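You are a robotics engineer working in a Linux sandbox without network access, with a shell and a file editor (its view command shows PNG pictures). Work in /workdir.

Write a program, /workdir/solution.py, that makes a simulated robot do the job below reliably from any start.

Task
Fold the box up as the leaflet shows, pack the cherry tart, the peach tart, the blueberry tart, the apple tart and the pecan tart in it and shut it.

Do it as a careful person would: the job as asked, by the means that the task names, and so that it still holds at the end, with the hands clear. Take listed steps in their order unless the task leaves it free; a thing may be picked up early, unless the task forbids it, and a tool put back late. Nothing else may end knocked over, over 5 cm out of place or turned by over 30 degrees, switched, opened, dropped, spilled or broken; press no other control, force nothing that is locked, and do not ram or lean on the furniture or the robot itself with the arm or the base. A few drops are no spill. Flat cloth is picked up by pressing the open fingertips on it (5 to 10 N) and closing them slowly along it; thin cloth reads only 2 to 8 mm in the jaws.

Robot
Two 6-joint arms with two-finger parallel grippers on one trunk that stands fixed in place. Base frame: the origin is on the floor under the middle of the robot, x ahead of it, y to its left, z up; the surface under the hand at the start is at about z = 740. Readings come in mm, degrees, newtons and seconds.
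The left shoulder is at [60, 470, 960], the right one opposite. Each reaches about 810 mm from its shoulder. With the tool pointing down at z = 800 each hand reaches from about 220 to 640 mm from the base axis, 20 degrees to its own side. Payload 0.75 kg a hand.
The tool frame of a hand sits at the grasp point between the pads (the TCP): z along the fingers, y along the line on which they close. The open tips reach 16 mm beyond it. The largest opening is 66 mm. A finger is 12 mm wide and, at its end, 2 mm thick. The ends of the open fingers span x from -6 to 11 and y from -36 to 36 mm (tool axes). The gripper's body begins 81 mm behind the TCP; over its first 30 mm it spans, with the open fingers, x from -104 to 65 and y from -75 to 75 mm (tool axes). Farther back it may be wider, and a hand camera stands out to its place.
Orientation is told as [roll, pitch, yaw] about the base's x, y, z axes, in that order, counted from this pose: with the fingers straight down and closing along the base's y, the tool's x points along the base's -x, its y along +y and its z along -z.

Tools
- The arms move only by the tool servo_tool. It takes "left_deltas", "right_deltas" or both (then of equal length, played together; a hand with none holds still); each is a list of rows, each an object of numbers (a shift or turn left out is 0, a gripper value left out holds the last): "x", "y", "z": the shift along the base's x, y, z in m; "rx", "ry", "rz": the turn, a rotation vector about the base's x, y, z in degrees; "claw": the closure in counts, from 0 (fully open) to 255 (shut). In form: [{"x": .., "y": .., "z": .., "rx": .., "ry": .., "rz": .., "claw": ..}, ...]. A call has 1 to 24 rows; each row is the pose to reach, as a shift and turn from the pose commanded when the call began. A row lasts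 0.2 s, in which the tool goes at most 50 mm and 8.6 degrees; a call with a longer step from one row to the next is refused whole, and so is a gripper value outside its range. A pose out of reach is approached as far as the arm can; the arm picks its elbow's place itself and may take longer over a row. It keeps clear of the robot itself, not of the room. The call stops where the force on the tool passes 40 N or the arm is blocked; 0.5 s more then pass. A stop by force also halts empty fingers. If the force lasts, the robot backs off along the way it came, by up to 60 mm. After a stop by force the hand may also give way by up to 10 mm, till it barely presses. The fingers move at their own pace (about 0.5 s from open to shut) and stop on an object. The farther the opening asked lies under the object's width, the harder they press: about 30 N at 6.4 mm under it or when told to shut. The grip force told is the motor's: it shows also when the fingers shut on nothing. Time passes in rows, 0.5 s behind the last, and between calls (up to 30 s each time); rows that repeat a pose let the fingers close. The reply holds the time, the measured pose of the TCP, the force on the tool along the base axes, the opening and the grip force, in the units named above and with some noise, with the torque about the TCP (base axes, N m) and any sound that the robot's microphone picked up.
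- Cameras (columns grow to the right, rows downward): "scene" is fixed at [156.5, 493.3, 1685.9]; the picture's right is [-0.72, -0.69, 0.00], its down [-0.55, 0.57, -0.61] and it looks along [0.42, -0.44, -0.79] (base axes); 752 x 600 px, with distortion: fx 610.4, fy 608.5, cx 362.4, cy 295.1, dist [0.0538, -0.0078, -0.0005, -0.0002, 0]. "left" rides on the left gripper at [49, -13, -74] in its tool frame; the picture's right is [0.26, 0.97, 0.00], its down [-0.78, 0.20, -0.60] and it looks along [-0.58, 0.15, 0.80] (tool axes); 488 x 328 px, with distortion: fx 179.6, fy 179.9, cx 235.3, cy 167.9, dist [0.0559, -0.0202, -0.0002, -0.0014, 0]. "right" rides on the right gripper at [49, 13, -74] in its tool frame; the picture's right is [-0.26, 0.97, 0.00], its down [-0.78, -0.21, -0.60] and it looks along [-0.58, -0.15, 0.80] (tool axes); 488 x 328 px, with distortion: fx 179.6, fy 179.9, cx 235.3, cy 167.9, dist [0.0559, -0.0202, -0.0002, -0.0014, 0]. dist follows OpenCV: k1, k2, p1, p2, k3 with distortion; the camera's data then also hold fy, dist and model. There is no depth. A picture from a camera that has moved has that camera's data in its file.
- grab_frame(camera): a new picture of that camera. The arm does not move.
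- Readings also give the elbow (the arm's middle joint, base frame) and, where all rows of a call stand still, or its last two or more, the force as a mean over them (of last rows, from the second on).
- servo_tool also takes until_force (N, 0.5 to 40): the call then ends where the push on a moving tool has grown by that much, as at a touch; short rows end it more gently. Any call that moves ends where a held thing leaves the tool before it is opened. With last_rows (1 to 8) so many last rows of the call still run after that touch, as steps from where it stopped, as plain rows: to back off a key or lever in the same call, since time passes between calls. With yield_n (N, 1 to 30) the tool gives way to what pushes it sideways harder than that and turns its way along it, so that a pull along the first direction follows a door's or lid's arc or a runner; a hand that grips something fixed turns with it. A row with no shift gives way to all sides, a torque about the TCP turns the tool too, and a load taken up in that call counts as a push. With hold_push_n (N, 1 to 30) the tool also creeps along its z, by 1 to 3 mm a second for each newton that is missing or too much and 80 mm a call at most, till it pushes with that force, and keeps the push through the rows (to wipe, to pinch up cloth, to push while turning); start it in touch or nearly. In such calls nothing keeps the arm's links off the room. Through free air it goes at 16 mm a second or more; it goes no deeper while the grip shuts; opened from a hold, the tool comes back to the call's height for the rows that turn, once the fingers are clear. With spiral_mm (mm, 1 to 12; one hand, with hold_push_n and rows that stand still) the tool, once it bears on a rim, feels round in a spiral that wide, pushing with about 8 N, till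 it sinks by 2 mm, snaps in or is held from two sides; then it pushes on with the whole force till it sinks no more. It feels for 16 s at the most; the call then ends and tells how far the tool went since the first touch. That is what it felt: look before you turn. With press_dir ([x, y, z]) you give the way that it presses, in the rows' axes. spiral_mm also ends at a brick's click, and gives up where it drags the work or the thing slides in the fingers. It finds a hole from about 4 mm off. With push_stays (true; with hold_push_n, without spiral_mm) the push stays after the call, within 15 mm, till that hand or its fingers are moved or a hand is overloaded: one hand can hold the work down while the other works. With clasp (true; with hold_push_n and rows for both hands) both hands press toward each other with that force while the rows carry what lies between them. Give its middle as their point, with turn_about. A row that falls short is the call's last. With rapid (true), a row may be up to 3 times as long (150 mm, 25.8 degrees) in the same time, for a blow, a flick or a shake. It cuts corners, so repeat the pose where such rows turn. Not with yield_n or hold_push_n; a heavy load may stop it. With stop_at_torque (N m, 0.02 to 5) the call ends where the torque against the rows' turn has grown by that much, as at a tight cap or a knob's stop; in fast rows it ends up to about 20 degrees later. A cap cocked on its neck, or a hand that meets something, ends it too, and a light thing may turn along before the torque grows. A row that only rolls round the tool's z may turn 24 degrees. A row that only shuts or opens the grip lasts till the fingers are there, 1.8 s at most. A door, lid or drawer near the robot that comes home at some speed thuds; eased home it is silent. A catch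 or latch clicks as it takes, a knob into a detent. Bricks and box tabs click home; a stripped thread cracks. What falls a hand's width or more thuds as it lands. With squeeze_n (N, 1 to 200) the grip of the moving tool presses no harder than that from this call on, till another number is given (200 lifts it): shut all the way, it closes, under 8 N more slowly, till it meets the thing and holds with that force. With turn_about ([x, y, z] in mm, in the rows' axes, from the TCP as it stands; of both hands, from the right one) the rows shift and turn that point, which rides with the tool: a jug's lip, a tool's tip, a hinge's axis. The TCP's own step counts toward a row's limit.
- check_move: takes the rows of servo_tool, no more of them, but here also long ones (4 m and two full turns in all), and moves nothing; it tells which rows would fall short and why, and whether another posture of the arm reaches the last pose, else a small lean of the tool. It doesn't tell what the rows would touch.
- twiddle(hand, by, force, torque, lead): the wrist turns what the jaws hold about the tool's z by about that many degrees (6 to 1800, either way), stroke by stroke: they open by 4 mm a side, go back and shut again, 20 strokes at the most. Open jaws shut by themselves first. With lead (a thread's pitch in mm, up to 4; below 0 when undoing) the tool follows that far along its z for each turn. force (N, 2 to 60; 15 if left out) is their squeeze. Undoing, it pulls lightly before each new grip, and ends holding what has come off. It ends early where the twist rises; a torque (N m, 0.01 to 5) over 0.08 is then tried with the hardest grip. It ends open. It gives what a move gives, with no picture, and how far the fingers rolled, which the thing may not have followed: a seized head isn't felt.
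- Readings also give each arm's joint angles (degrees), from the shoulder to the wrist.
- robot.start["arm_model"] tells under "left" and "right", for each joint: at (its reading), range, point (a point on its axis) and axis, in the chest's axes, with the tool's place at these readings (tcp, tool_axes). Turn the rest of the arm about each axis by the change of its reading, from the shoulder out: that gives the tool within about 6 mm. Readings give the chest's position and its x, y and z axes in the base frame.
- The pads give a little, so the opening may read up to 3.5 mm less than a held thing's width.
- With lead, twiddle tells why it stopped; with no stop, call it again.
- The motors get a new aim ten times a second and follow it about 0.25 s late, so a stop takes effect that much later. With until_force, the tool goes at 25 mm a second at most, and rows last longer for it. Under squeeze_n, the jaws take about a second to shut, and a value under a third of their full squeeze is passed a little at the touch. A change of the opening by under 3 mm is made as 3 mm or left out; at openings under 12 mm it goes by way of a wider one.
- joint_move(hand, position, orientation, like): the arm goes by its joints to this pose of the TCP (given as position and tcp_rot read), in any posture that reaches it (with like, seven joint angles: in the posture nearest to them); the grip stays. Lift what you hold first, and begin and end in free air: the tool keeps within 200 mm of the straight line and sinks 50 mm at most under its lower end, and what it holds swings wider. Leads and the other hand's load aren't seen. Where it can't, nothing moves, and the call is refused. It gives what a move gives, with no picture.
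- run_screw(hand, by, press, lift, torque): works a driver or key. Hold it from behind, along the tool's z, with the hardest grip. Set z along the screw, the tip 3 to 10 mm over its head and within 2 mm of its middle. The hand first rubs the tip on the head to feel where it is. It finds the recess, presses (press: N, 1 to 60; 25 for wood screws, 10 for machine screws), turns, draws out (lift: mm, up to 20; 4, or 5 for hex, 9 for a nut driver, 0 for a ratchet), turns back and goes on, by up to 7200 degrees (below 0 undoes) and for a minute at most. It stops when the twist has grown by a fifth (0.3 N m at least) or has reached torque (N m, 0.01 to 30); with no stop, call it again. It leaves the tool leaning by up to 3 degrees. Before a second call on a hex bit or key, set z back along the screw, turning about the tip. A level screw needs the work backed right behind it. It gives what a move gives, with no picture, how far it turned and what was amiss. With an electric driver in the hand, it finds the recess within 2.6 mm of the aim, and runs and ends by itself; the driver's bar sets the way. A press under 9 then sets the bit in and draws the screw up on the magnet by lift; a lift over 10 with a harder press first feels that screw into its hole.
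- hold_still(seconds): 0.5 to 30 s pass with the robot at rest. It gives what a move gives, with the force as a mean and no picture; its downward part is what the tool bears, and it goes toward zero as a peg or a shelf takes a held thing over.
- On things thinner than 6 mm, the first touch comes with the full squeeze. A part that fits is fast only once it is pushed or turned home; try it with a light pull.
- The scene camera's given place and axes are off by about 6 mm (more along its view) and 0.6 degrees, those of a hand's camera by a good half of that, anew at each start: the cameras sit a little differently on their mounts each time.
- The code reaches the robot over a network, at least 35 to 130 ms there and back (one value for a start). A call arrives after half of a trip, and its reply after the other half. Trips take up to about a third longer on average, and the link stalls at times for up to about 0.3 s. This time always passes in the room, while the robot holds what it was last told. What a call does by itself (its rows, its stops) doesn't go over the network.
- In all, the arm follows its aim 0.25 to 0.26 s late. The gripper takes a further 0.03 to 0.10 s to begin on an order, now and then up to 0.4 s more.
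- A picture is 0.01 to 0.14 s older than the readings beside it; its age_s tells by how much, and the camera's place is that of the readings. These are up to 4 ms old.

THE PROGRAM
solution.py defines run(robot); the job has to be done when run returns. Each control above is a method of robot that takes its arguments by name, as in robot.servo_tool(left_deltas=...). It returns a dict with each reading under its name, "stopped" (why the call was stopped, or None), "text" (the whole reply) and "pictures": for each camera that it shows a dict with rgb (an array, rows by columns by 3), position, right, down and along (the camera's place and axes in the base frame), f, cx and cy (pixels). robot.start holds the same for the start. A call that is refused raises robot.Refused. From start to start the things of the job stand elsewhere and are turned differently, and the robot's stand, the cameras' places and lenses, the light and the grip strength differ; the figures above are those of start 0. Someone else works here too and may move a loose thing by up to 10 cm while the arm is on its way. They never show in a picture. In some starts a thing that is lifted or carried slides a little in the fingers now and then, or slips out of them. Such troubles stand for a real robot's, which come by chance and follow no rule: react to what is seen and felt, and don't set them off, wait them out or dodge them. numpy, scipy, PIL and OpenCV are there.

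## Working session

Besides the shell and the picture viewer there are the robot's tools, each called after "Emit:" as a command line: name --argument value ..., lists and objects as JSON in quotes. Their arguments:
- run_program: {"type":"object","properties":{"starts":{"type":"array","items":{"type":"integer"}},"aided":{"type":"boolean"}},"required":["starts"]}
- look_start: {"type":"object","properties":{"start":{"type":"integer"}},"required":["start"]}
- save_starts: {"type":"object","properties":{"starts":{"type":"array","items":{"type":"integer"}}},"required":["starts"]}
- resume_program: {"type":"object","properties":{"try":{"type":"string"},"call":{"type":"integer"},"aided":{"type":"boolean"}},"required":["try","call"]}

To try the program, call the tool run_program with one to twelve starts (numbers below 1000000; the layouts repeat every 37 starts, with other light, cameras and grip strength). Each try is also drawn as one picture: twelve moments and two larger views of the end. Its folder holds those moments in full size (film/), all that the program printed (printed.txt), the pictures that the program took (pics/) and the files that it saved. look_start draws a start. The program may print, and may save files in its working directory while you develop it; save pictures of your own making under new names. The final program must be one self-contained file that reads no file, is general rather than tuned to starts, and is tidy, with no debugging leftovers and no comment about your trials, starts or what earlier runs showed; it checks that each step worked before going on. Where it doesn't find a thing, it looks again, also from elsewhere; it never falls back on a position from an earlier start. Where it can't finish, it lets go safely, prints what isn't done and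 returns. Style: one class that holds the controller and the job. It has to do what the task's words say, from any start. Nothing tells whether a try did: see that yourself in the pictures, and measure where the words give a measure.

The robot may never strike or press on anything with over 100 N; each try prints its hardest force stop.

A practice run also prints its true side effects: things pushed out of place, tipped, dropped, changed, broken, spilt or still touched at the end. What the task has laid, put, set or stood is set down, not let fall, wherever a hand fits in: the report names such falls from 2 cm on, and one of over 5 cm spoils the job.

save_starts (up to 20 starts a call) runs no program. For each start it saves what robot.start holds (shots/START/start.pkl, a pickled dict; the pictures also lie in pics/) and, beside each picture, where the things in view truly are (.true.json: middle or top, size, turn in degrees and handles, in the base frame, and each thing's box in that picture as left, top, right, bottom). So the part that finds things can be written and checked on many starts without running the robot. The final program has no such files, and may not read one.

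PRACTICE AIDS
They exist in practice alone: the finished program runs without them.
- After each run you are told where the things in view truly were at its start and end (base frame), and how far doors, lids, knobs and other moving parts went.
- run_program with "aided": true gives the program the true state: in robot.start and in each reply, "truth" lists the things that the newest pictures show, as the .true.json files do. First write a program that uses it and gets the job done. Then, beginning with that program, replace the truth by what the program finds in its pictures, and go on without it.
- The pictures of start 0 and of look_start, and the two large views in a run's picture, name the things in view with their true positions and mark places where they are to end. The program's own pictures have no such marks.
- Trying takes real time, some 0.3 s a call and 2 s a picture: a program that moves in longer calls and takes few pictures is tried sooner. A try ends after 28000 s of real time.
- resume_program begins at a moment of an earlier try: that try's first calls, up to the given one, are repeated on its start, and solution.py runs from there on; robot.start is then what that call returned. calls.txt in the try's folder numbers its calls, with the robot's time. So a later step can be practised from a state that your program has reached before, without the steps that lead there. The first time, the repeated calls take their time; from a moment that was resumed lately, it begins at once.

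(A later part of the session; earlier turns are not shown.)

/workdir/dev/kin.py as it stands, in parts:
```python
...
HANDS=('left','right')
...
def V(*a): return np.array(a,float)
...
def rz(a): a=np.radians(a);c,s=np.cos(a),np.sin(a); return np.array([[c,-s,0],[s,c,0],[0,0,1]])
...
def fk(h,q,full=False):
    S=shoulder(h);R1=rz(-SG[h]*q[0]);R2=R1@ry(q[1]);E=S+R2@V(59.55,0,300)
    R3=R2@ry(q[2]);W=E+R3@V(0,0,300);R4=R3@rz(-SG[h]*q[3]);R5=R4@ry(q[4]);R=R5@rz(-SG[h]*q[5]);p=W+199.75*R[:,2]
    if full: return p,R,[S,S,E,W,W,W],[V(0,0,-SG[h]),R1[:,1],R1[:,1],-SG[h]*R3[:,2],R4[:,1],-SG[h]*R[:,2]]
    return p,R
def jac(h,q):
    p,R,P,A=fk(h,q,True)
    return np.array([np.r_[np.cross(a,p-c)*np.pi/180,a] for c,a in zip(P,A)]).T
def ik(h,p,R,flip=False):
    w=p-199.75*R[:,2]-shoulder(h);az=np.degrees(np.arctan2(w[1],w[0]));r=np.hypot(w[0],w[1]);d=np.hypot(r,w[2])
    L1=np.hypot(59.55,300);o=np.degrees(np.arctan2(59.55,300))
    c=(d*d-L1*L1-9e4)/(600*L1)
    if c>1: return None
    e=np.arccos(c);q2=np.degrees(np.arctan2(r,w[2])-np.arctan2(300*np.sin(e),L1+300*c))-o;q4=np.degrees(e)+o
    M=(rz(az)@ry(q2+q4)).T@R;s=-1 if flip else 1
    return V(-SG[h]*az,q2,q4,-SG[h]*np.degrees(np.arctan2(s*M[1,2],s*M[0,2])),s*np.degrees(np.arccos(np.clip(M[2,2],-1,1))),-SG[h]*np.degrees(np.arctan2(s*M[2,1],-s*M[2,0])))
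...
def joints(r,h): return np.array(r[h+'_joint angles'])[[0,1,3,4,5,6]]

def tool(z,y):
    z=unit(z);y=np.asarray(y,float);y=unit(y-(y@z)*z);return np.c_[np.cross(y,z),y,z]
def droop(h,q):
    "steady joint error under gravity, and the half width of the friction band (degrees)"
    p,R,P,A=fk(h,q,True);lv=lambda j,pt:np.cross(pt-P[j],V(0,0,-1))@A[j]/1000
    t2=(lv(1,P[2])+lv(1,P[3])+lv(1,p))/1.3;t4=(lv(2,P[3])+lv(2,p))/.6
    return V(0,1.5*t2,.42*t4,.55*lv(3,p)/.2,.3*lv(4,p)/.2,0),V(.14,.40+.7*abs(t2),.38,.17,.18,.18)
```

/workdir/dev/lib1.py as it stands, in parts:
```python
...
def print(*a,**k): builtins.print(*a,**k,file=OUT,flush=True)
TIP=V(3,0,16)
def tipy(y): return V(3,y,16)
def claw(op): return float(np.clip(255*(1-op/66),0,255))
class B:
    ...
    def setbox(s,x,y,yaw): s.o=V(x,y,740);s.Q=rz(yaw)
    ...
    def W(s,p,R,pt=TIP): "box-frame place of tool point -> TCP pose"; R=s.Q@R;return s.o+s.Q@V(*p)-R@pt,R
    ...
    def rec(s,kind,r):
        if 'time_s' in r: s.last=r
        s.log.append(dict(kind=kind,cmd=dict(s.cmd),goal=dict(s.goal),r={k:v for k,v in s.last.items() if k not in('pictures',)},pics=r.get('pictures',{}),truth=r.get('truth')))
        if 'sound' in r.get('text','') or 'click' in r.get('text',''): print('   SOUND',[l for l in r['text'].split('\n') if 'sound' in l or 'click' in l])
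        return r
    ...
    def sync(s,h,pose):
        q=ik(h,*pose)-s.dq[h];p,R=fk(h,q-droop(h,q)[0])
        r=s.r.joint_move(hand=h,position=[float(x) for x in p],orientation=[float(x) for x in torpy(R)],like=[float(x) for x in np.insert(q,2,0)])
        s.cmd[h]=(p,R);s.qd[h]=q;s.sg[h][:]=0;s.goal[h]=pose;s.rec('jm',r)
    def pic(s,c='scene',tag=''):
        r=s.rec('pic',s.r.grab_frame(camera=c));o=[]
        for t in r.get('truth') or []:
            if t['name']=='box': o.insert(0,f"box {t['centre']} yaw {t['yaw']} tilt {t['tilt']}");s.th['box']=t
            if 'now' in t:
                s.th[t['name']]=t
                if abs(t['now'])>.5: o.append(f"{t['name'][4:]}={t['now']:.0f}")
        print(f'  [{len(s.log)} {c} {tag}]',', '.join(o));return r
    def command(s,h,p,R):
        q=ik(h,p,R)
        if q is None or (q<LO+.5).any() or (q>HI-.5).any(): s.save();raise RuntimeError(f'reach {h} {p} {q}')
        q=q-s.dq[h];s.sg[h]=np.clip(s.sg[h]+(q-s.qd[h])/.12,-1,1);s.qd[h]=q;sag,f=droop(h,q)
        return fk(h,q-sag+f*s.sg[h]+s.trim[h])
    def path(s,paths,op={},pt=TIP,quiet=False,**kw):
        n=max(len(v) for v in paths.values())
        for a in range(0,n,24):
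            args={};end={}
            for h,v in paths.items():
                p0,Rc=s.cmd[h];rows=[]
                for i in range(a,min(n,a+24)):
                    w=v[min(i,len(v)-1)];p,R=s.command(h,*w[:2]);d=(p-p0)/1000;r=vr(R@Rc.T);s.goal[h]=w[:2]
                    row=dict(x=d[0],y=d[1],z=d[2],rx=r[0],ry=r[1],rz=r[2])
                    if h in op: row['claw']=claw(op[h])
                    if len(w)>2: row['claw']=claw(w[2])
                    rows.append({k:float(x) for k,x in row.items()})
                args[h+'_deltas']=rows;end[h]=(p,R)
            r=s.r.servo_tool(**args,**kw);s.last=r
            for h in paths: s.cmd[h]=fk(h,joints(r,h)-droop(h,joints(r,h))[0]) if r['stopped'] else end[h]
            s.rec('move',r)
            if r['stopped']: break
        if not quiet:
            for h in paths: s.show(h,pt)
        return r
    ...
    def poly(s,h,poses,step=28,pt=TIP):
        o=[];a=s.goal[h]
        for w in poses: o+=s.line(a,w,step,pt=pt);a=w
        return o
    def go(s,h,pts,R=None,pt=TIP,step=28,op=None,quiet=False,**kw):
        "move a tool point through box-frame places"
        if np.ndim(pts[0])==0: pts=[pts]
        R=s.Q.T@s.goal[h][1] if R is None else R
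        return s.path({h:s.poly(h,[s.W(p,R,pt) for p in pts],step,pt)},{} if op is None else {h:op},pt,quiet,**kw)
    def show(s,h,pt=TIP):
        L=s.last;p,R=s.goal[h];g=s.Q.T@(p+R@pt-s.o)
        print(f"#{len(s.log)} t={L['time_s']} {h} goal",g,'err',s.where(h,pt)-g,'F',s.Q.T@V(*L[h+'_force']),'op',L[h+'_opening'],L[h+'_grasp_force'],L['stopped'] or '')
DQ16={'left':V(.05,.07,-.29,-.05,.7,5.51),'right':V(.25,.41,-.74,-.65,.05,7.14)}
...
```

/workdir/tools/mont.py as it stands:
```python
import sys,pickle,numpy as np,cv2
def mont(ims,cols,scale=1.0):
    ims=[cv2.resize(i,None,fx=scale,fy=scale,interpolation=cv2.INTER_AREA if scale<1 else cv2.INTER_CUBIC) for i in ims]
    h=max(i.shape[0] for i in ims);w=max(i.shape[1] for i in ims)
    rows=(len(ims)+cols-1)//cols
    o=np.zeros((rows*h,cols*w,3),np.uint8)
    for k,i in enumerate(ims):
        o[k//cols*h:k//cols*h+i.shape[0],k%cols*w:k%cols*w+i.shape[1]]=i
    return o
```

```bash
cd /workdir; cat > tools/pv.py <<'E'
import sys,glob,cv2;sys.path.insert(0,'tools')
from mont import mont
# usage: pv.py [run] n1 n2 ... [s=scale] [c=cols]
a=sys.argv[1:];kw=dict(x.split('=') for x in a if '=' in x);a=[x for x in a if '=' not in x]
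run=sorted(glob.glob('runs/*'))[-1]
if 'r' in kw: run=sorted(glob.glob('runs/'+kw['r']+'*'))[-1]
ims=[]
for n in a:
    f=glob.glob(f'{run}/pics/{int(n):03d}_*.png')[0];im=cv2.imread(f)
    if 'scene' in f:
        if 'crop' in kw: x,y,w,h=map(int,kw['crop'].split(','));im=im[y:y+h,x:x+w]
        im=cv2.resize(im,None,fx=328/im.shape[0],fy=328/im.shape[0],interpolation=cv2.INTER_CUBIC if im.shape[0]<328 else cv2.INTER_AREA)
    else: im=cv2.rotate(im,cv2.ROTATE_180)
    cv2.putText(im,n,(5,20),0,.6,(0,0,255),2);ims.append(im)
cv2.imwrite('v/a.png',mont(ims,int(kw.get('c',3)),float(kw.get('s',1))))
E
python3 tools/pv.py 14 18 20 22 24 29 crop=250,150,330,280
```

```text
Traceback (most recent call last):
  File "/workdir/tools/pv.py", line 9, in <module>
    f=glob.glob(f'{run}/pics/{int(n):03d}_*.png')[0];im=cv2.imread(f)
      ~~~~~~~~~~~~~~~~~~~~~~~~~~~~~~~~~~~~~~~~~~~^^^
IndexError: list index out of range
```

View /workdir/v/a.png

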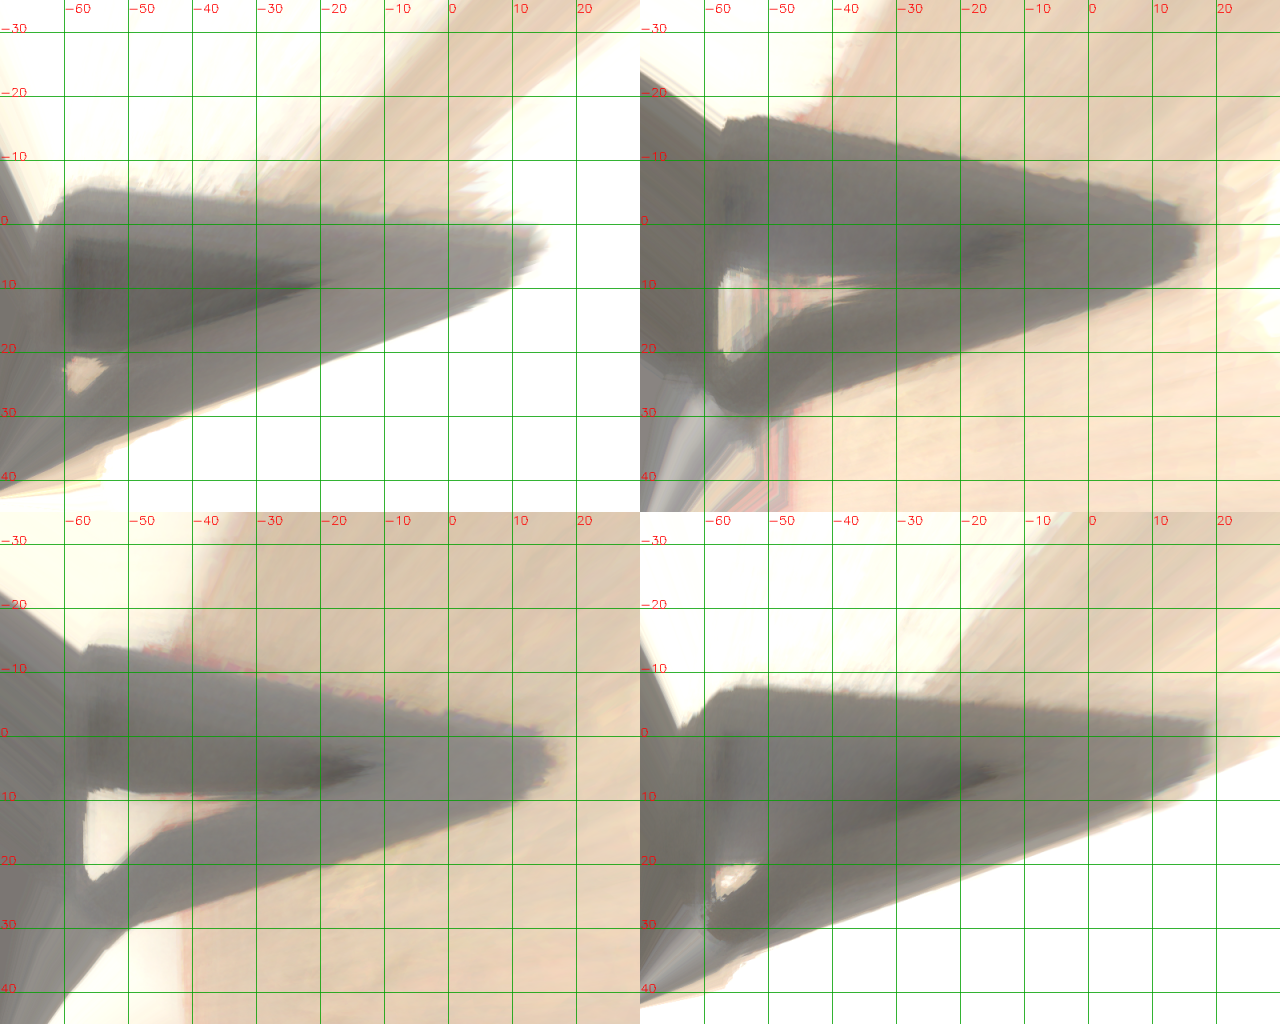

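```bash
cd /workdir; ls runs/006_start16/pics | head -30 | tr '\n' ' '; cat > tools/pv.py <<'E'
import sys,glob,cv2,pickle,os;sys.path.insert(0,'tools')
from mont import mont
# usage: pv.py n1 n2 ... [r=run] [s=scale] [c=cols] [crop=x,y,w,h]
a=sys.argv[1:];kw=dict(x.split('=') for x in a if '=' in x);a=[x for x in a if '=' not in x]
run=sorted(glob.glob('runs/'+kw.get('r','')+'*'))[-1]
if os.path.exists('v/a.png'): os.remove('v/a.png')
L=pickle.load(open(run+'/log.pkl','rb'));ims=[]
if not a: a=[str(i+1) for i,e in enumerate(L) if e['pics'] and kw.get('cam','') in list(e['pics'])[0]]
for n in a:
    (k,c),=L[int(n)-1]['pics'].items();im=c['rgb'][:,:,::-1].copy()
    if k=='scene':
        if 'crop' in kw: x,y,w,h=map(int,kw['crop'].split(','));im=im[y:y+h,x:x+w]
        im=cv2.resize(im,None,fx=328/im.shape[0],fy=328/im.shape[0],interpolation=cv2.INTER_CUBIC if im.shape[0]<328 else cv2.INTER_AREA)
    else: im=cv2.rotate(im,cv2.ROTATE_180)
    cv2.putText(im,n,(5,20),0,.6,(0,0,255),2);ims.append(im)
cv2.imwrite('v/a.png',mont(ims,int(kw.get('c',3)),float(kw.get('s',1))))
E
python3 tools/pv.py 14 18 20 22 24 29 crop=200,150,330,280
```

```text
000_left.json 000_left.png 000_right.json 000_right.png 000_scene.json 000_scene.png 017_left.json 017_left.png 021_left.json 021_left.png 024_left.json 024_left.png 026_left.json 026_left.png 028_left.json 028_left.png 030_left.json 030_left.png 033_left.json 033_left.png 034_scene.json 034_scene.png 036_left.json 036_left.png 038_left.json 038_left.png 040_left.json 040_left.png 043_left.json 043_left.png 
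```

View /workdir/v/a.png

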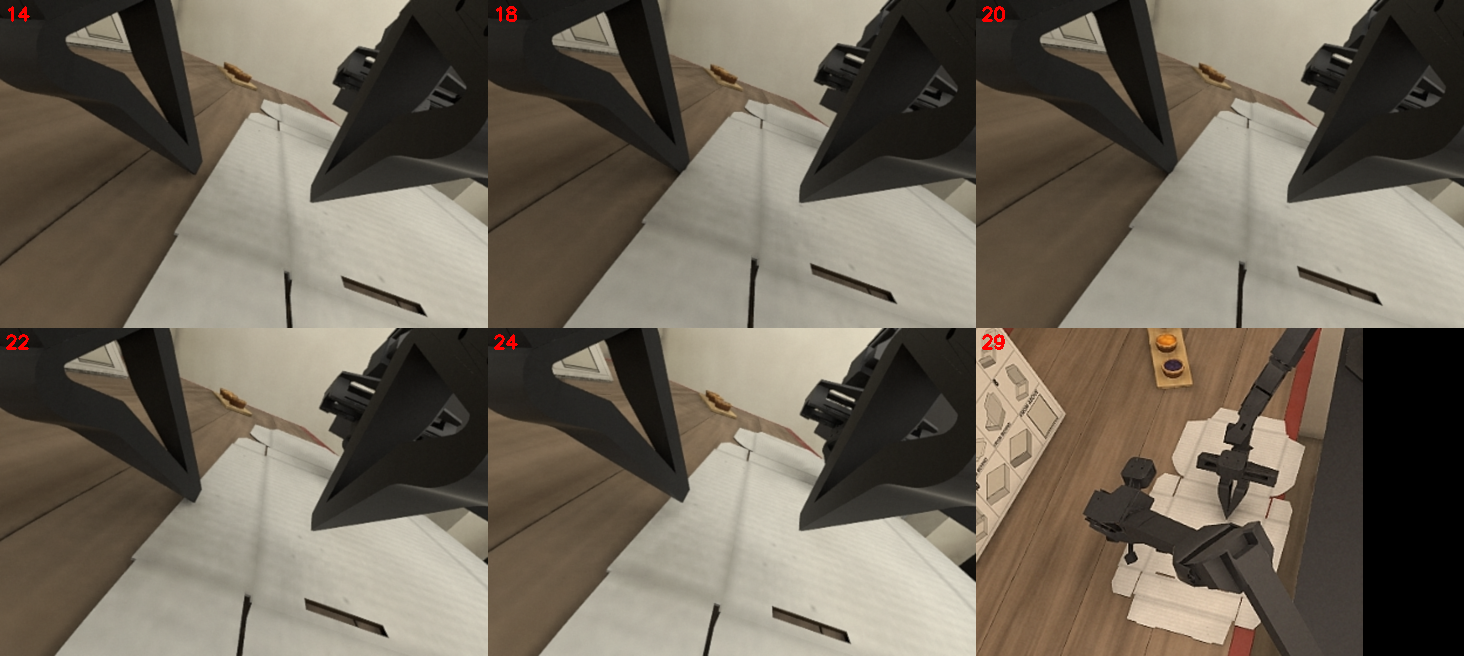

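```bash
cd /workdir; head -8 runs/006_start16/calls.txt; cat > /tmp/g.py <<'E'
exec(open('dev/kin.py').read())
np.set_printoptions(precision=2)
for run in ('005_start16','005_start22','006_start16'):
  L=pickle.load(open(f'runs/{run}/log.pkl','rb'))
  for h in HANDS:
    T=[];E=[]
    for e in L:
        if e['kind']=='pic': continue
        qc=ik(h,*e['cmd'][h]);q=joints(e['r'],h);J=jac(h,q);J[:3]*=180/np.pi/1000
        T.append(J.T@np.r_[e['r'][h+'_force'],e['r'][h+'_ft_torque']]);E.append(q-qc-droop(h,q)[0])
    T=np.array(T);E=np.array(E)
    o=[]
    for j in range(6):
        x=np.polyfit(E[:,j],T[:,j],1);o.append('%.2f(%.2f,r%.2f,max%.2f)'%(x[0],x[1],np.corrcoef(E[:,j],T[:,j])[0,1],abs(T[:,j]).max()))
    print(run,h,*o)
    if run[:3]=='006' and h=='right': print(np.c_[E,T][1:9])
E
python3 /tmp/g.py
```

```text
1 1.9 s joint_move
2 4.4 s joint_move
3 6.0 s servo_tool
4 7.2 s servo_tool
5 8.2 s servo_tool
6 9.2 s servo_tool
7 10.2 s servo_tool
8 11.3 s servo_tool
005_start16 left 0.26(0.02,r0.13,max1.04) 0.07(0.21,r0.14,max1.53) 3.04(0.09,r0.92,max2.66) -0.01(-0.01,r-0.02,max0.74) -1.53(-0.16,r-0.56,max1.73) -0.01(0.00,r-0.11,max0.07)
005_start16 right 0.57(0.04,r0.32,max0.96) 0.27(0.28,r0.43,max1.66) 2.46(-0.02,r0.78,max2.25) -0.11(-0.04,r-0.21,max0.52) -0.27(0.03,r-0.12,max1.31) -0.01(-0.00,r-0.10,max0.07)
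005_start22 left 0.52(0.06,r0.28,max1.00) 0.34(0.31,r0.53,max1.63) 2.96(0.38,r0.90,max2.24) -0.05(-0.02,r-0.10,max0.47) -0.71(0.17,r-0.30,max1.26) -0.02(-0.00,r-0.31,max0.07)
005_start22 right 0.89(0.06,r0.39,max1.32) 0.06(0.36,r0.12,max1.56) 3.04(0.29,r0.91,max2.54) -0.13(-0.07,r-0.20,max0.53) -0.85(0.12,r-0.24,max1.53) -0.02(-0.00,r-0.26,max0.08)
006_start16 left 5.42(0.13,r0.92,max2.37) -0.18(-0.14,r-0.25,max2.31) 3.21(0.17,r0.77,max4.24) 0.21(0.03,r0.23,max0.33) 1.60(-0.09,r0.31,max2.91) 0.07(-0.02,r0.48,max0.11)
006_start16 right 2.16(0.13,r0.61,max1.51) 4.53(4.26,r0.98,max8.80) 2.83(-0.87,r0.86,max3.83) 1.28(0.23,r0.86,max0.57) 1.62(0.56,r0.67,max1.47) 0.08(-0.02,r0.30,max0.06)
[[-0.06 -0.84 -0.3  -0.05  0.21  0.27 -0.35 -0.52 -0.12  0.01  0.07  0.04]
 [ 0.2  -1.54  1.05 -0.29 -0.14  0.48  0.14 -0.98  0.69 -0.06  0.57 -0.  ]
 [ 0.2  -1.2   0.46 -0.19 -0.09  0.28 -0.05 -0.63  0.73 -0.11  0.48 -0.02]
 [ 0.2  -1.24  0.33 -0.24  0.01  0.43  0.8  -0.92  1.07 -0.08  0.93 -0.03]
 [ 0.2  -1.69  0.32 -0.02  0.1   0.22  0.77 -3.33  0.39  0.01  1.08 -0.02]
 [ 0.2  -2.24  0.22  0.07  0.16  0.33  0.44 -5.25 -0.45  0.07  1.04 -0.04]
 [ 0.2  -2.91 -0.01 -0.06  0.44  0.59  0.51 -8.59 -0.98  0.22  1.47  0.03]
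 [ 0.2  -2.91 -0.11 -0.06  0.44  0.49  0.52 -7.97 -0.82  0.16  1.38  0.  ]]
```

```bash
cd /workdir; python3 - <<'E'
s=open('dev/lib1.py').read()
s=s.replace("        return fk(h,q-sag+f*s.sg[h]+s.trim[h])","""        J=jac(h,q);F=s.F[h];tau=J.T@np.r_[F*180/np.pi/1000,np.cross(R@s.Fpt[h],F)/1000]
        return fk(h,q-sag+f*s.sg[h]+s.trim[h]+tau/KJ)""")
s=s.replace("s.th={}\n","s.th={};s.F={h:np.zeros(3) for h in HANDS};s.Fpt={h:TIP for h in HANDS}\n",1)
s=s.replace("TIP=V(3,0,16)","TIP=V(3,0,16)\nKJ=V(.75,4.6,3.96,1.36,.65,.18)")
s=s.replace("op={},pt=TIP,quiet=False,**kw):\n        n=max(len(v) for v in paths.values())","op={},pt=TIP,quiet=False,F={},**kw):\n        n=max(len(v) for v in paths.values());F0=dict(s.F)")
s=s.replace("w=v[min(i,len(v)-1)];p,R","""w=v[min(i,len(v)-1)];s.Fpt[h]=pt
                    if h in F: s.F[h]=s.Q@V(*F[h][min(i,len(v)-1)]) if np.ndim(F[h])==2 else F0[h]+(s.Q@V(*F[h])-F0[h])*min(1,(i+1)/len(v))
                    p,R""")
s=s.replace("op=None,quiet=False,**kw):\n        \"move","op=None,quiet=False,F=None,n=0,**kw):\n        \"move")
s=s.replace("return s.path({h:s.poly(h,[s.W(p,R,pt) for p in pts],step,pt)},{} if op is None else {h:op},pt,quiet,**kw)","rows=s.poly(h,[s.W(p,R,pt) for p in pts],step,pt);rows+=[rows[-1]]*(n-len(rows))\n        return s.path({h:rows},{} if op is None else {h:op},pt,quiet,{} if F is None else {h:F},**kw)")
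s=s.replace("print(f\"#{len(s.log)} t=","print(f\"#{len(s.log)} t=")
s+='''
def best(b,h,p,R,pt):
    "R or its half turn, whichever the arm reaches more easily; returns (R, pt)"
    o=[(R,pt),(R@rz(180),V(pt[0],-pt[1],pt[2]))]
    return max(o,key=lambda a:(lambda q:-999 if q is None else -abs(q[5]))(ik(h,*b.W(p,*a))))
def sd(a): return np.sin(np.radians(a))
def cd(a): return np.cos(np.radians(a))
'''
open('dev/lib1.py','w').write(s)
E
cat > dev/e2.py <<'E'
@wrap
def run(b):
    b.setbox(349.5,18.5,176.2)
    Rr=tool((0,-.5,-.87),(1,0,0))
    b.sync('right',b.W((0,70,150),Rr))
    b.go('right',(0,70,20),op=0);b.go('right',(0,70,6),step=5);b.go('right',(0,70,6),F=(0,0,-12),n=4)
    for tilt,mode in ((55,'slide'),(55,'lift'),(30,'slide'),(30,'lift'),(10,'lift')):
        print('=====',tilt,mode)
        R,P=best(b,'left',(0,-205,0),tool((0,sd(tilt),-cd(tilt)),(0,-cd(tilt),-sd(tilt))),tipy(33))
        if mode=='slide' and tilt==55: b.sync('left',b.W((0,-212,80),R,P))
        b.go('left',(0,-212,60),R,P,quiet=True);b.go('left',(0,-208,10),pt=P,quiet=True);b.go('left',(0,-208,1),pt=P,step=3,F=(0,0,-3))
        b.go('left',(0,-196,1),pt=P,step=3,F=(0,1,-3));b.go('left',(0,-196,1),pt=P,F=(0,4,-2),n=4);b.pic('left')
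        if mode=='slide':
            b.go('left',(0,-180,1),pt=P,step=3);b.pic('left')
        else:
            for z in (6,14,25): b.go('left',(0,-196+z*z/150,z),pt=P,step=2,F=(0,4,1));b.pic('left')
        b.go('left',(0,-215,40),pt=P,F=(0,0,0));r=b.pic('left','released')
        t=b.th['box'];b.setbox(t['centre'][0],t['centre'][1],t['yaw'])
    b.pic('scene')
E
cat dev/kin.py dev/vis.py dev/lib1.py dev/e2.py > solution.py
```

```text
(no output)
```

Emit:
run_program --starts '[16]' --aided true

```text
start 16: the program ran to its end; ended at 65 s after 68 calls; force stops 1, the hardest at 40 N; side effects: none; picture: runs/007_start16/film.png
truly, at the start (base frame, mm): box middle [349.0, 18.0, 741.0], turned 176.0 degrees; cherry tart middle [596.0, -591.0, 760.0], turned 21.0 degrees; box inside top [349.0, 17.0, 743.0], turned 176.0 degrees; peach tart middle [568.0, -506.0, 760.0], turned 61.0 degrees; blueberry tart middle [531.0, -424.0, 760.0], turned 101.0 degrees; apple tart middle [508.0, 412.0, 760.0], turned 141.0 degrees; pecan tart middle [471.0, 499.0, 760.0], turned -179.0 degrees; box front wall middle [357.0, 139.0, 741.0], turned to -0.0 degrees (shut 90.0, open 0.0); box wall top middle [359.0, 166.0, 741.0], turned to -0.0 degrees (shut 90.0, open 0.0); box inner wall middle [361.0, 193.0, 741.0], turned to 0.0 degrees (shut 90.0, open 0.0); box right front ear middle [242.0, 149.0, 741.0], turned to -0.0 degrees (shut 90.0, open 0.0); box right side middle [233.0, 26.0, 741.0], turned to 0.0 degrees (shut 90.0, open 0.0); box left front ear middle [472.0, 133.0, 741.0], turned to -0.0 degrees (shut 90.0, open 0.0); box left side middle [464.0, 10.0, 741.0], turned to 0.0 degrees (shut 90.0, open 0.0); box back wall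 middle [340.0, -102.0, 741.0], turned to -0.0 degrees (shut 90.0, open 0.0); box lid flap middle [325.0, -328.0, 741.0], turned to 0.0 degrees (shut 90.0, open 0.0)
truly, at the end (base frame, mm): box middle [347.0, -22.0, 742.0], turned 178.0 degrees; cherry tart middle [596.0, -591.0, 760.0], turned 21.0 degrees; box inside top [347.0, -24.0, 743.0], turned 178.0 degrees; peach tart middle [568.0, -506.0, 760.0], turned 61.0 degrees; blueberry tart middle [531.0, -424.0, 760.0], turned 101.0 degrees; apple tart middle [508.0, 412.0, 760.0], turned 141.0 degrees; pecan tart middle [471.0, 499.0, 760.0], turned -179.0 degrees; box inner wall middle [355.0, 153.0, 742.0], turned to -0.0 degrees (shut 90.0, open 0.0); box wall top middle [353.0, 126.0, 742.0], turned to -0.1 degrees (shut 90.0, open 0.0); box back wall middle [342.0, -143.0, 741.0], turned to -0.0 degrees (shut 90.0, open 0.0); box front wall middle [352.0, 98.0, 742.0], turned to 0.1 degrees (shut 90.0, open 0.0); box right side middle [231.0, -17.0, 742.0], turned to 0.1 degrees (shut 90.0, open 0.0); box left side middle [463.0, -27.0, 742.0], turned to 0.1 degrees (shut 90.0, open 0.0); box right back ear middle [227.0, -138.0, 742.0], turned to 0.0 degrees (shut 90.0, open 0.0); box left back ear middle [457.0, -147.0, 742.0], turned to 0.1 degrees (shut 90.0, open 0.0); box left front ear middle [468.0, 95.0, 742.0], turned to 0.1 degrees (shut 90.0, open 0.0)
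truly, parts that move: box front wall turns from 90 (shut) to 0 (open) degrees: -0 at the start, -0 to 1.1 on the way, 0.1 at the end; box wall top turns from 90 (shut) to 0 (open) degrees: -0 at the start, -0.3 to 12.2 on the way, -0.1 at the end; box inner wall turns from 90 (shut) to 0 (open) degrees: 0 at the start, -0.1 to 12.4 on the way, -0 at the end; box right front ear turns from 90 (shut) to 0 (open) degrees: -0 at the start, -0 to 0.1 on the way, 0.1 at the end; box right side turns from 90 (shut) to 0 (open) degrees: 0 at the start, 0 to 0.1 on the way, 0.1 at the end; box left front ear turns from 90 (shut) to 0 (open) degrees: -0 at the start, -0 to 0.1 on the way, 0.1 at the end; box left side turns from 90 (shut) to 0 (open) degrees: 0 at the start, 0 to 0.1 on the way, 0.1 at the end; box back wall turns from 90 (shut) to 0 (open) degrees: -0 at the start, -0 to -0 on the way, -0 at the end
```

```bash
cd /workdir; cat $(ls -d runs/* | tail -1)/out.txt
```

```text
#2 t=3.5 right goal [-0. 70. 20.] err [2.6 1.4 1.2] F [-2.2 -0.   1.9] op 0.0 16.6 
#3 t=4.7 right goal [-0. 70.  6.] err [2.3 0.5 0.6] F [2.9 4.3 4.4] op 0.0 16.6 
#4 t=6.2 right goal [-0. 70.  6.] err [ 0.7 -0.7  0.2] F [-0.7 -1.8 13.1] op 0.0 16.4 
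===== 55 slide
#8 t=11.5 left goal [   0. -208.    1.] err [ 0.6 -0.8  0.7] F [ 8.6 -7.2 11.6] op 65.1 0.0 
#9 t=12.9 left goal [  -0. -196.    1.] err [-2.2 -7.3  0.4] F [  7.4 -16.2  18.8] op 64.7 0.0 
#10 t=14.3 left goal [  -0. -196.    1.] err [-3.8 -2.6  1.1] F [  1.5 -18.6   9.4] op 66.0 0.0 
  [11 left ] box [350.0, 20.0, 741.0] yaw 176.0 tilt 0
#12 t=16.3 left goal [   0. -180.    1.] err [-5.  -6.6  1.2] F [  3.4 -25.1  11.8] op 66.0 0.0 
  [13 left ] box [351.0, 7.0, 741.0] yaw 176.0 tilt 0
#14 t=17.4 left goal [  -0. -215.   40.] err [-1.4  0.1 -1.4] F [-4.7  0.5 -4.8] op 66.0 0.0 
  [15 left released] box [351.0, 7.0, 741.0] yaw 176.0 tilt 0
===== 55 lift
#18 t=20.5 left goal [  -0. -208.    1.] err [-2.2 -0.8  0.8] F [ 6.6 -5.4 11.9] op 65.0 0.1 
#19 t=22.1 left goal [  -0. -196.    1.] err [-4.1 -8.5  0.7] F [  7.9 -17.2  19.1] op 64.7 0.0 
#20 t=23.6 left goal [  -0. -196.    1.] err [-3.2 -1.9  0.8] F [  2.5 -18.1  11.1] op 66.0 0.0 
  [21 left ] box [351.0, 7.0, 741.0] yaw 176.0 tilt 0
#22 t=24.9 left goal [  -0.  -195.8    6. ] err [-0.6 -2.1 -2.1] F [ -6.1 -13.9  -5.6] op 66.0 0.1 
  [23 left ] box [351.0, 7.0, 741.0] yaw 176.0 tilt 0, front wall=1
#24 t=26.6 left goal [  -0.  -194.7   14. ] err [ 0.7 -1.6 -1.6] F [ -5.8 -14.9  -3.7] op 66.0 0.0 
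  [25 left ] box [351.0, 7.0, 741.0] yaw 176.0 tilt 0, inner wall=5, wall top=5
#26 t=28.6 left goal [  -0.  -191.8   25. ] err [ 0.7 -1.1 -1.4] F [ -2.6 -13.9  -0.6] op 66.0 0.1 
  [27 left ] box [351.0, 7.0, 741.0] yaw 176.0 tilt 0, inner wall=12, wall top=12
#28 t=29.5 left goal [   0. -215.   40.] err [ 1.   2.  -3.5] F [-5.1  0.9 -4.2] op 66.0 0.0 
  [29 left released] box [351.0, 7.0, 741.0] yaw 176.0 tilt 0
===== 30 slide
#32 t=33.4 left goal [  -0. -208.    1.] err [-1.1  0.1  0.8] F [ 0.2 -1.1  3. ] op 66.0 0.0 
#33 t=35.0 left goal [  -0. -196.    1.] err [-1.4 -5.3  0.4] F [  5.5 -13.   13.1] op 66.0 0.0 
#34 t=36.5 left goal [  -0. -196.    1.] err [-1.3 -2.2  0.3] F [ -0.  -16.9   9.2] op 66.0 0.3 
  [35 left ] box [351.0, 8.0, 741.0] yaw 176.0 tilt 0
#36 t=38.6 left goal [  -0. -180.    1.] err [ -4.6 -12.9   0.8] F [-0.6  0.5  0.9] op 66.0 0.1 stopped in row 6 (right hand): the force on the tool passed its limit at 40 N (the readings are from after the stop); the commanded pose is now the measured one
  [37 left ] box [353.0, 1.0, 742.0] yaw 176.0 tilt 0
#38 t=39.7 left goal [   0. -215.   40.] err [ 3.1 -1.9 -4.7] F [-5.8  2.1 -3.7] op 66.0 0.1 
  [39 left released] box [353.0, 1.0, 742.0] yaw 176.0 tilt 0
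===== 30 lift
#42 t=43.0 left goal [  -0. -208.    1.] err [ 2.5 -1.9  0.6] F [ 6.8 -8.6 16.6] op 66.0 0.0 
#43 t=44.6 left goal [  -0. -196.    1.] err [ 1.2 -9.8  0.3] F [  8.8 -18.9  22.2] op 66.0 0.1 
#44 t=46.0 left goal [  -0. -196.    1.] err [2.7 1.7 0.2] F [ 2.9 -5.   6.4] op 66.0 0.1 
  [45 left ] box [351.0, -6.0, 742.0] yaw 177.0 tilt 0
#46 t=47.3 left goal [  -0.  -195.8    6. ] err [11.   9.1 -2.2] F [-0.6 -0.1 -3.9] op 66.0 0.0 
  [47 left ] box [350.0, -11.0, 742.0] yaw 177.0 tilt 0
#48 t=49.1 left goal [  -0.  -194.7   14. ] err [11.   9.3 -1.5] F [ 0.6 -0.5 -3.4] op 66.0 0.0 
  [49 left ] box [350.0, -11.0, 742.0] yaw 177.0 tilt 0
#50 t=51.0 left goal [  -0.  -191.8   25. ] err [ 9.8 10.1 -1.2] F [-1.4  0.6 -4.5] op 66.0 0.0 
  [51 left ] box [350.0, -11.0, 742.0] yaw 177.0 tilt 0
#52 t=51.9 left goal [   0. -215.   40.] err [ 3.2  0.5 -3.4] F [-4.7  2.3 -3.9] op 66.0 0.1 
  [53 left released] box [350.0, -11.0, 742.0] yaw 177.0 tilt 0
===== 10 lift
#56 t=55.8 left goal [  -0. -208.    1.] err [ 4.1 -2.4 -0.7] F [ 0.5 -1.9 12. ] op 66.0 0.0 
#57 t=57.4 left goal [   0. -196.    1.] err [ 2.1 -8.5 -0.2] F [  6.  -13.3  11.1] op 66.0 0.1 
#58 t=58.8 left goal [   0. -196.    1.] err [ 4.7  1.3 -0.6] F [  2.3 -11.3  16.7] op 66.0 0.0 
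  [59 left ] box [349.0, -14.0, 742.0] yaw 177.0 tilt 0
#60 t=60.1 left goal [   0.  -195.8    6. ] err [ 8.7  9.  -1.6] F [ 0.8 -0.8 -5.1] op 66.0 0.0 
  [61 left ] box [347.0, -22.0, 742.0] yaw 178.0 tilt 0
#62 t=61.9 left goal [   0.  -194.7   14. ] err [ 7.5 10.1 -1. ] F [ 1.1 -1.  -4.6] op 66.0 0.1 
  [63 left ] box [347.0, -22.0, 742.0] yaw 178.0 tilt 0
#64 t=63.8 left goal [  -0.  -191.8   25. ] err [ 8.4 10.1 -2.5] F [ 0.4  0.1 -3. ] op 66.0 0.0 
  [65 left ] box [347.0, -22.0, 742.0] yaw 178.0 tilt 0
#66 t=64.7 left goal [  -0. -215.   40.] err [ 4.3 -0.3 -5. ] F [-4.6  3.9 -3.6] op 66.0 0.0 
  [67 left released] box [347.0, -22.0, 742.0] yaw 178.0 tilt 0
  [68 scene ] box [347.0, -22.0, 742.0] yaw 178.0 tilt 0
```

```bash
cd /workdir
cat > dev/e2.py <<'E'
@wrap
def run(b):
    b.setbox(349.5,18.5,176.2)
    Rr=tool((-.1,-.35,-.93),(1,0,0))
    b.sync('right',b.W((-30,80,150),Rr))
    b.go('right',(-30,80,20),op=0);b.go('right',(-30,80,5),step=5);b.go('right',(-30,80,5),F=(0,0,-14),n=4)
    R=tool((.25,.4,-.88),(-1,0,0));P=tipy(33);Y=-85
    b.sync('left',b.W((-146,Y,100),R,P))
    b.go('left',(-144,Y,12),pt=P);b.go('left',(-144,Y,3),pt=P,step=3,F=(0,0,-2));b.pic('left')
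    b.go('left',(-139.5,Y,3),pt=P,F=(4,0,-1),n=4);b.pic('left')
    def arc(a): return (-91.5-48*cd(a),Y,3+48*sd(a))
    for a in (6,12,20,30,45,60):
        b.go('left',arc(a),pt=P,step=2,F=(4*cd(a),0,-4*sd(a)+1));b.pic('left',a)
    b.go('left',(-150,Y,55),pt=P,F=(0,0,0));b.pic('left','released')
    b.go('left',[(-150,Y,5),(-125,Y,5),(-110,Y,25),(-93,Y,28)],pt=P,step=6);b.pic('left','90')
    b.go('left',(-150,Y,28),pt=P,step=8);b.pic('left','released')
    b.rec('hold',b.r.hold_still(seconds=10));b.pic('left','10s')
    b.go('left',[(-150,Y,12),(-110,Y,20),(-75,Y,25)],pt=P,step=6);b.pic('left','over')
    b.go('left',(-150,Y,25),pt=P,step=8);b.pic('left','released');b.pic('scene')
    b.go('left',[(-150,Y,20),(-110,Y,20),(-75,Y,25),(-60,Y,18)],pt=P,step=6);b.pic('left','over')
    b.go('left',[(-75,Y,35),(-150,Y,45)],pt=P,step=8);b.pic('left','released');b.pic('scene')
    b.rec('hold',b.r.hold_still(seconds=30));b.pic('left','30s')
E
cat dev/kin.py dev/vis.py dev/lib1.py dev/e2.py > solution.py
```

```text
(no output)
```

Emit:
run_program --starts '[16]' --aided true

```text
start 16: the program ran to its end; ended at 88 s after 42 calls; force stops 0; side effects: tart box is still touched; picture: runs/008_start16/film.png
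truly, at the start (base frame, mm): box middle [349.0, 18.0, 741.0], turned 176.0 degrees; cherry tart middle [596.0, -591.0, 760.0], turned 21.0 degrees; box inside top [349.0, 17.0, 743.0], turned 176.0 degrees; peach tart middle [568.0, -506.0, 760.0], turned 61.0 degrees; blueberry tart middle [531.0, -424.0, 760.0], turned 101.0 degrees; apple tart middle [508.0, 412.0, 760.0], turned 141.0 degrees; pecan tart middle [471.0, 499.0, 760.0], turned -179.0 degrees; box front wall middle [357.0, 139.0, 741.0], turned to -0.0 degrees (shut 90.0, open 0.0); box wall top middle [359.0, 166.0, 741.0], turned to -0.0 degrees (shut 90.0, open 0.0); box inner wall middle [361.0, 193.0, 741.0], turned to 0.0 degrees (shut 90.0, open 0.0); box right front ear middle [242.0, 149.0, 741.0], turned to -0.0 degrees (shut 90.0, open 0.0); box right side middle [233.0, 26.0, 741.0], turned to 0.0 degrees (shut 90.0, open 0.0); box left front ear middle [472.0, 133.0, 741.0], turned to -0.0 degrees (shut 90.0, open 0.0); box left side middle [464.0, 10.0, 741.0], turned to 0.0 degrees (shut 90.0, open 0.0); box back wall middle [340.0, -102.0, 741.0], turned to -0.0 degrees (shut 90.0, open 0.0); box lid flap middle [325.0, -328.0, 741.0], turned to 0.0 degrees (shut 90.0, open 0.0)
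truly, at the end (base frame, mm): box middle [343.0, 17.0, 741.0], turned 179.0 degrees; cherry tart middle [596.0, -591.0, 760.0], turned 21.0 degrees; box inside top [343.0, 16.0, 743.0], turned 179.0 degrees; peach tart middle [568.0, -506.0, 760.0], turned 61.0 degrees; blueberry tart middle [531.0, -424.0, 760.0], turned 101.0 degrees; apple tart middle [508.0, 412.0, 760.0], turned 141.0 degrees; pecan tart middle [471.0, 499.0, 760.0], turned -179.0 degrees; box back wall middle [341.0, -103.0, 741.0], turned to 0.0 degrees (shut 90.0, open 0.0); box left front ear middle [462.0, 137.0, 742.0], turned to 0.0 degrees (shut 90.0, open 0.0); box left back ear middle [456.0, -105.0, 742.0], turned to 0.0 degrees (shut 90.0, open 0.0); box left side middle [459.0, 15.0, 741.0], turned to 0.0 degrees (shut 90.0, open 0.0); box right back ear middle [225.0, -100.0, 742.0], turned to 0.0 degrees (shut 90.0, open 0.0); box front wall middle [346.0, 138.0, 742.0], turned to -0.0 degrees (shut 90.0, open 0.0); box lid middle [338.0, -219.0, 742.0], turned to -0.0 degrees (shut 90.0, open 0.0); box wall top middle [347.0, 165.0, 742.0], turned to 0.0 degrees (shut 90.0, open 0.0); box right side middle [228.0, 20.0, 742.0], turned to 0.0 degrees (shut 90.0, open 0.0)
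truly, parts that move: box front wall turns from 90 (shut) to 0 (open) degrees: -0 at the start, -0 to -0 on the way, -0 at the end; box wall top turns from 90 (shut) to 0 (open) degrees: -0 at the start, -0 to -0 on the way, 0 at the end; box inner wall turns from 90 (shut) to 0 (open) degrees: 0 at the start, 0 to 0 on the way, -0 at the end; box right front ear turns from 90 (shut) to 0 (open) degrees: -0 at the start, -0 to -0 on the way, -0 at the end; box right side turns from 90 (shut) to 0 (open) degrees: 0 at the start, 0 to 0 on the way, 0 at the end; box left front ear turns from 90 (shut) to 0 (open) degrees: -0 at the start, -0 to -0 on the way, 0 at the end; box left side turns from 90 (shut) to 0 (open) degrees: 0 at the start, 0 to 0 on the way, 0 at the end; box back wall turns from 90 (shut) to 0 (open) degrees: -0 at the start, -0 to -0 on the way, 0 at the end
```

```bash
cd /workdir; cat $(ls -d runs/* | tail -1)/out.txt
```

```text
#2 t=3.4 right goal [-30.  80.  20.] err [1.2 1.6 1.4] F [-2.1 -0.3  2. ] op 0.0 16.6 
#3 t=4.6 right goal [-30.  80.   5.] err [1.7 1.1 1.1] F [2.6 3.9 4.9] op 0.0 16.6 
#4 t=6.0 right goal [-30.  80.   5.] err [1.2 0.8 0.8] F [-1.6 -3.6 14.4] op 0.0 16.4 
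#6 t=9.9 left goal [-144.  -85.   12.] err [0.  0.4 1.7] F [-0.6  1.3  2.1] op 66.0 0.0 
#7 t=11.1 left goal [-144.  -85.    3.] err [ 1.1 -0.2  0.1] F [ 1.8 -2.9  5.4] op 65.8 0.1 
  [8 left ] box [349.0, 19.0, 741.0] yaw 176.0 tilt 0
#9 t=12.8 left goal [-139.5  -85.     3. ] err [8.8 7.9 0.3] F [-13.1   3.9  -2.5] op 66.0 0.2 
  [10 left ] box [344.0, 18.0, 741.0] yaw 178.0 tilt 0
#11 t=14.2 left goal [-139.2  -85.     8. ] err [17.8 12.6 -1.4] F [-4.5  3.7 -3.3] op 66.0 0.0 
  [12 left 6] box [343.0, 17.0, 741.0] yaw 179.0 tilt 0
#13 t=15.5 left goal [-138.5  -85.    13. ] err [18.4 12.4 -5.7] F [-8.3  4.6 -3.5] op 66.0 0.1 
  [14 left 12] box [343.0, 17.0, 741.0] yaw 179.0 tilt 0
#15 t=17.0 left goal [-136.6  -85.    19.4] err [17.8 11.7 -6.3] F [-9.7  5.1 -4.4] op 66.0 0.2 
  [16 left 20] box [343.0, 17.0, 741.0] yaw 179.0 tilt 0
#17 t=18.8 left goal [-133.1  -85.    27. ] err [17.4  8.5 -7.4] F [-9.3  5.4 -3.8] op 66.0 0.0 
  [18 left 30] box [343.0, 17.0, 741.0] yaw 179.0 tilt 0
#19 t=21.0 left goal [-125.4  -85.    36.9] err [14.1  6.4 -7.5] F [-10.4   5.   -3. ] op 66.0 0.0 
  [20 left 45] box [343.0, 17.0, 741.0] yaw 179.0 tilt 0
#21 t=23.1 left goal [-115.5  -85.    44.6] err [11.7  4.6 -8.8] F [-7.8  4.4 -1.7] op 66.0 0.0 
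  [22 left 60] box [343.0, 17.0, 741.0] yaw 179.0 tilt 0
#23 t=24.2 left goal [-150.  -85.   55.] err [1.1 1.1 0.3] F [ 9.  -5.3  0.3] op 66.0 0.0 
  [24 left released] box [343.0, 17.0, 741.0] yaw 179.0 tilt 0
#25 t=29.5 left goal [-93. -85.  28.] err [ 0.6 -0.1 -2.2] F [-8.9  4.1 -2.7] op 66.0 0.0 
  [26 left 90] box [343.0, 17.0, 741.0] yaw 179.0 tilt 0
#27 t=31.8 left goal [-150.  -85.   28.] err [0.1 1.1 0.8] F [10.1 -4.2  1.7] op 66.0 0.0 
  [28 left released] box [343.0, 17.0, 741.0] yaw 179.0 tilt 0
  [30 left 10s] box [343.0, 17.0, 741.0] yaw 179.0 tilt 0
#31 t=46.4 left goal [-75. -85.  25.] err [-0.   0.1 -2.7] F [-7.5  3.3 -2.8] op 66.0 0.2 
  [32 left over] box [343.0, 17.0, 741.0] yaw 179.0 tilt 0
#33 t=49.1 left goal [-150.  -85.   25.] err [-0.2 -0.   0.7] F [ 9.  -5.1  2. ] op 66.0 0.0 
  [34 left released] box [343.0, 17.0, 741.0] yaw 179.0 tilt 0
  [35 scene ] box [343.0, 17.0, 741.0] yaw 179.0 tilt 0
#36 t=53.4 left goal [-60. -85.  18.] err [ 0.2 -0.3 -3.2] F [-6.6  3.2 -3. ] op 66.0 0.1 
  [37 left over] box [343.0, 17.0, 741.0] yaw 179.0 tilt 0
#38 t=56.8 left goal [-150.  -85.   45.] err [ 1.2 -0.   1. ] F [ 9.2 -4.2  0.8] op 66.0 0.0 
  [39 left released] box [343.0, 17.0, 741.0] yaw 179.0 tilt 0
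  [40 scene ] box [343.0, 17.0, 741.0] yaw 179.0 tilt 0
  [42 left 30s] box [343.0, 17.0, 741.0] yaw 179.0 tilt 0
```

```bash
cd /workdir; python3 - <<'E'
s=open('dev/e2.py').read()
a=s.index("    Rr=");z=s.index("    R=tool((.25")
s=s[:a]+"""    Rr=tool((-.25,-.45,-.85),(1,0,0));Rr=tool((-.45,-.1,-.88),(0,1,0));Rr,_=best(b,'right',(55,-30,5),Rr,TIP)
    Rr=tool((-.15,-.45,-.88),(1,-.33,0))
    b.sync('right',b.W((55,-35,150),Rr))
    b.go('right',(55,-35,20),op=66);b.go('right',(55,-35,5),step=5);b.go('right',(55,-35,5),F=(0,0,-14),n=4)
"""+s[z:]
s=s.replace("Y=-85","Y=-45").replace("R=tool((.25,.4,-.88)","R=tool((.2,.45,-.87)")
open('dev/e2.py','w').write(s)
E
cat dev/kin.py dev/vis.py dev/lib1.py dev/e2.py > solution.py
```

```text
(no output)
```

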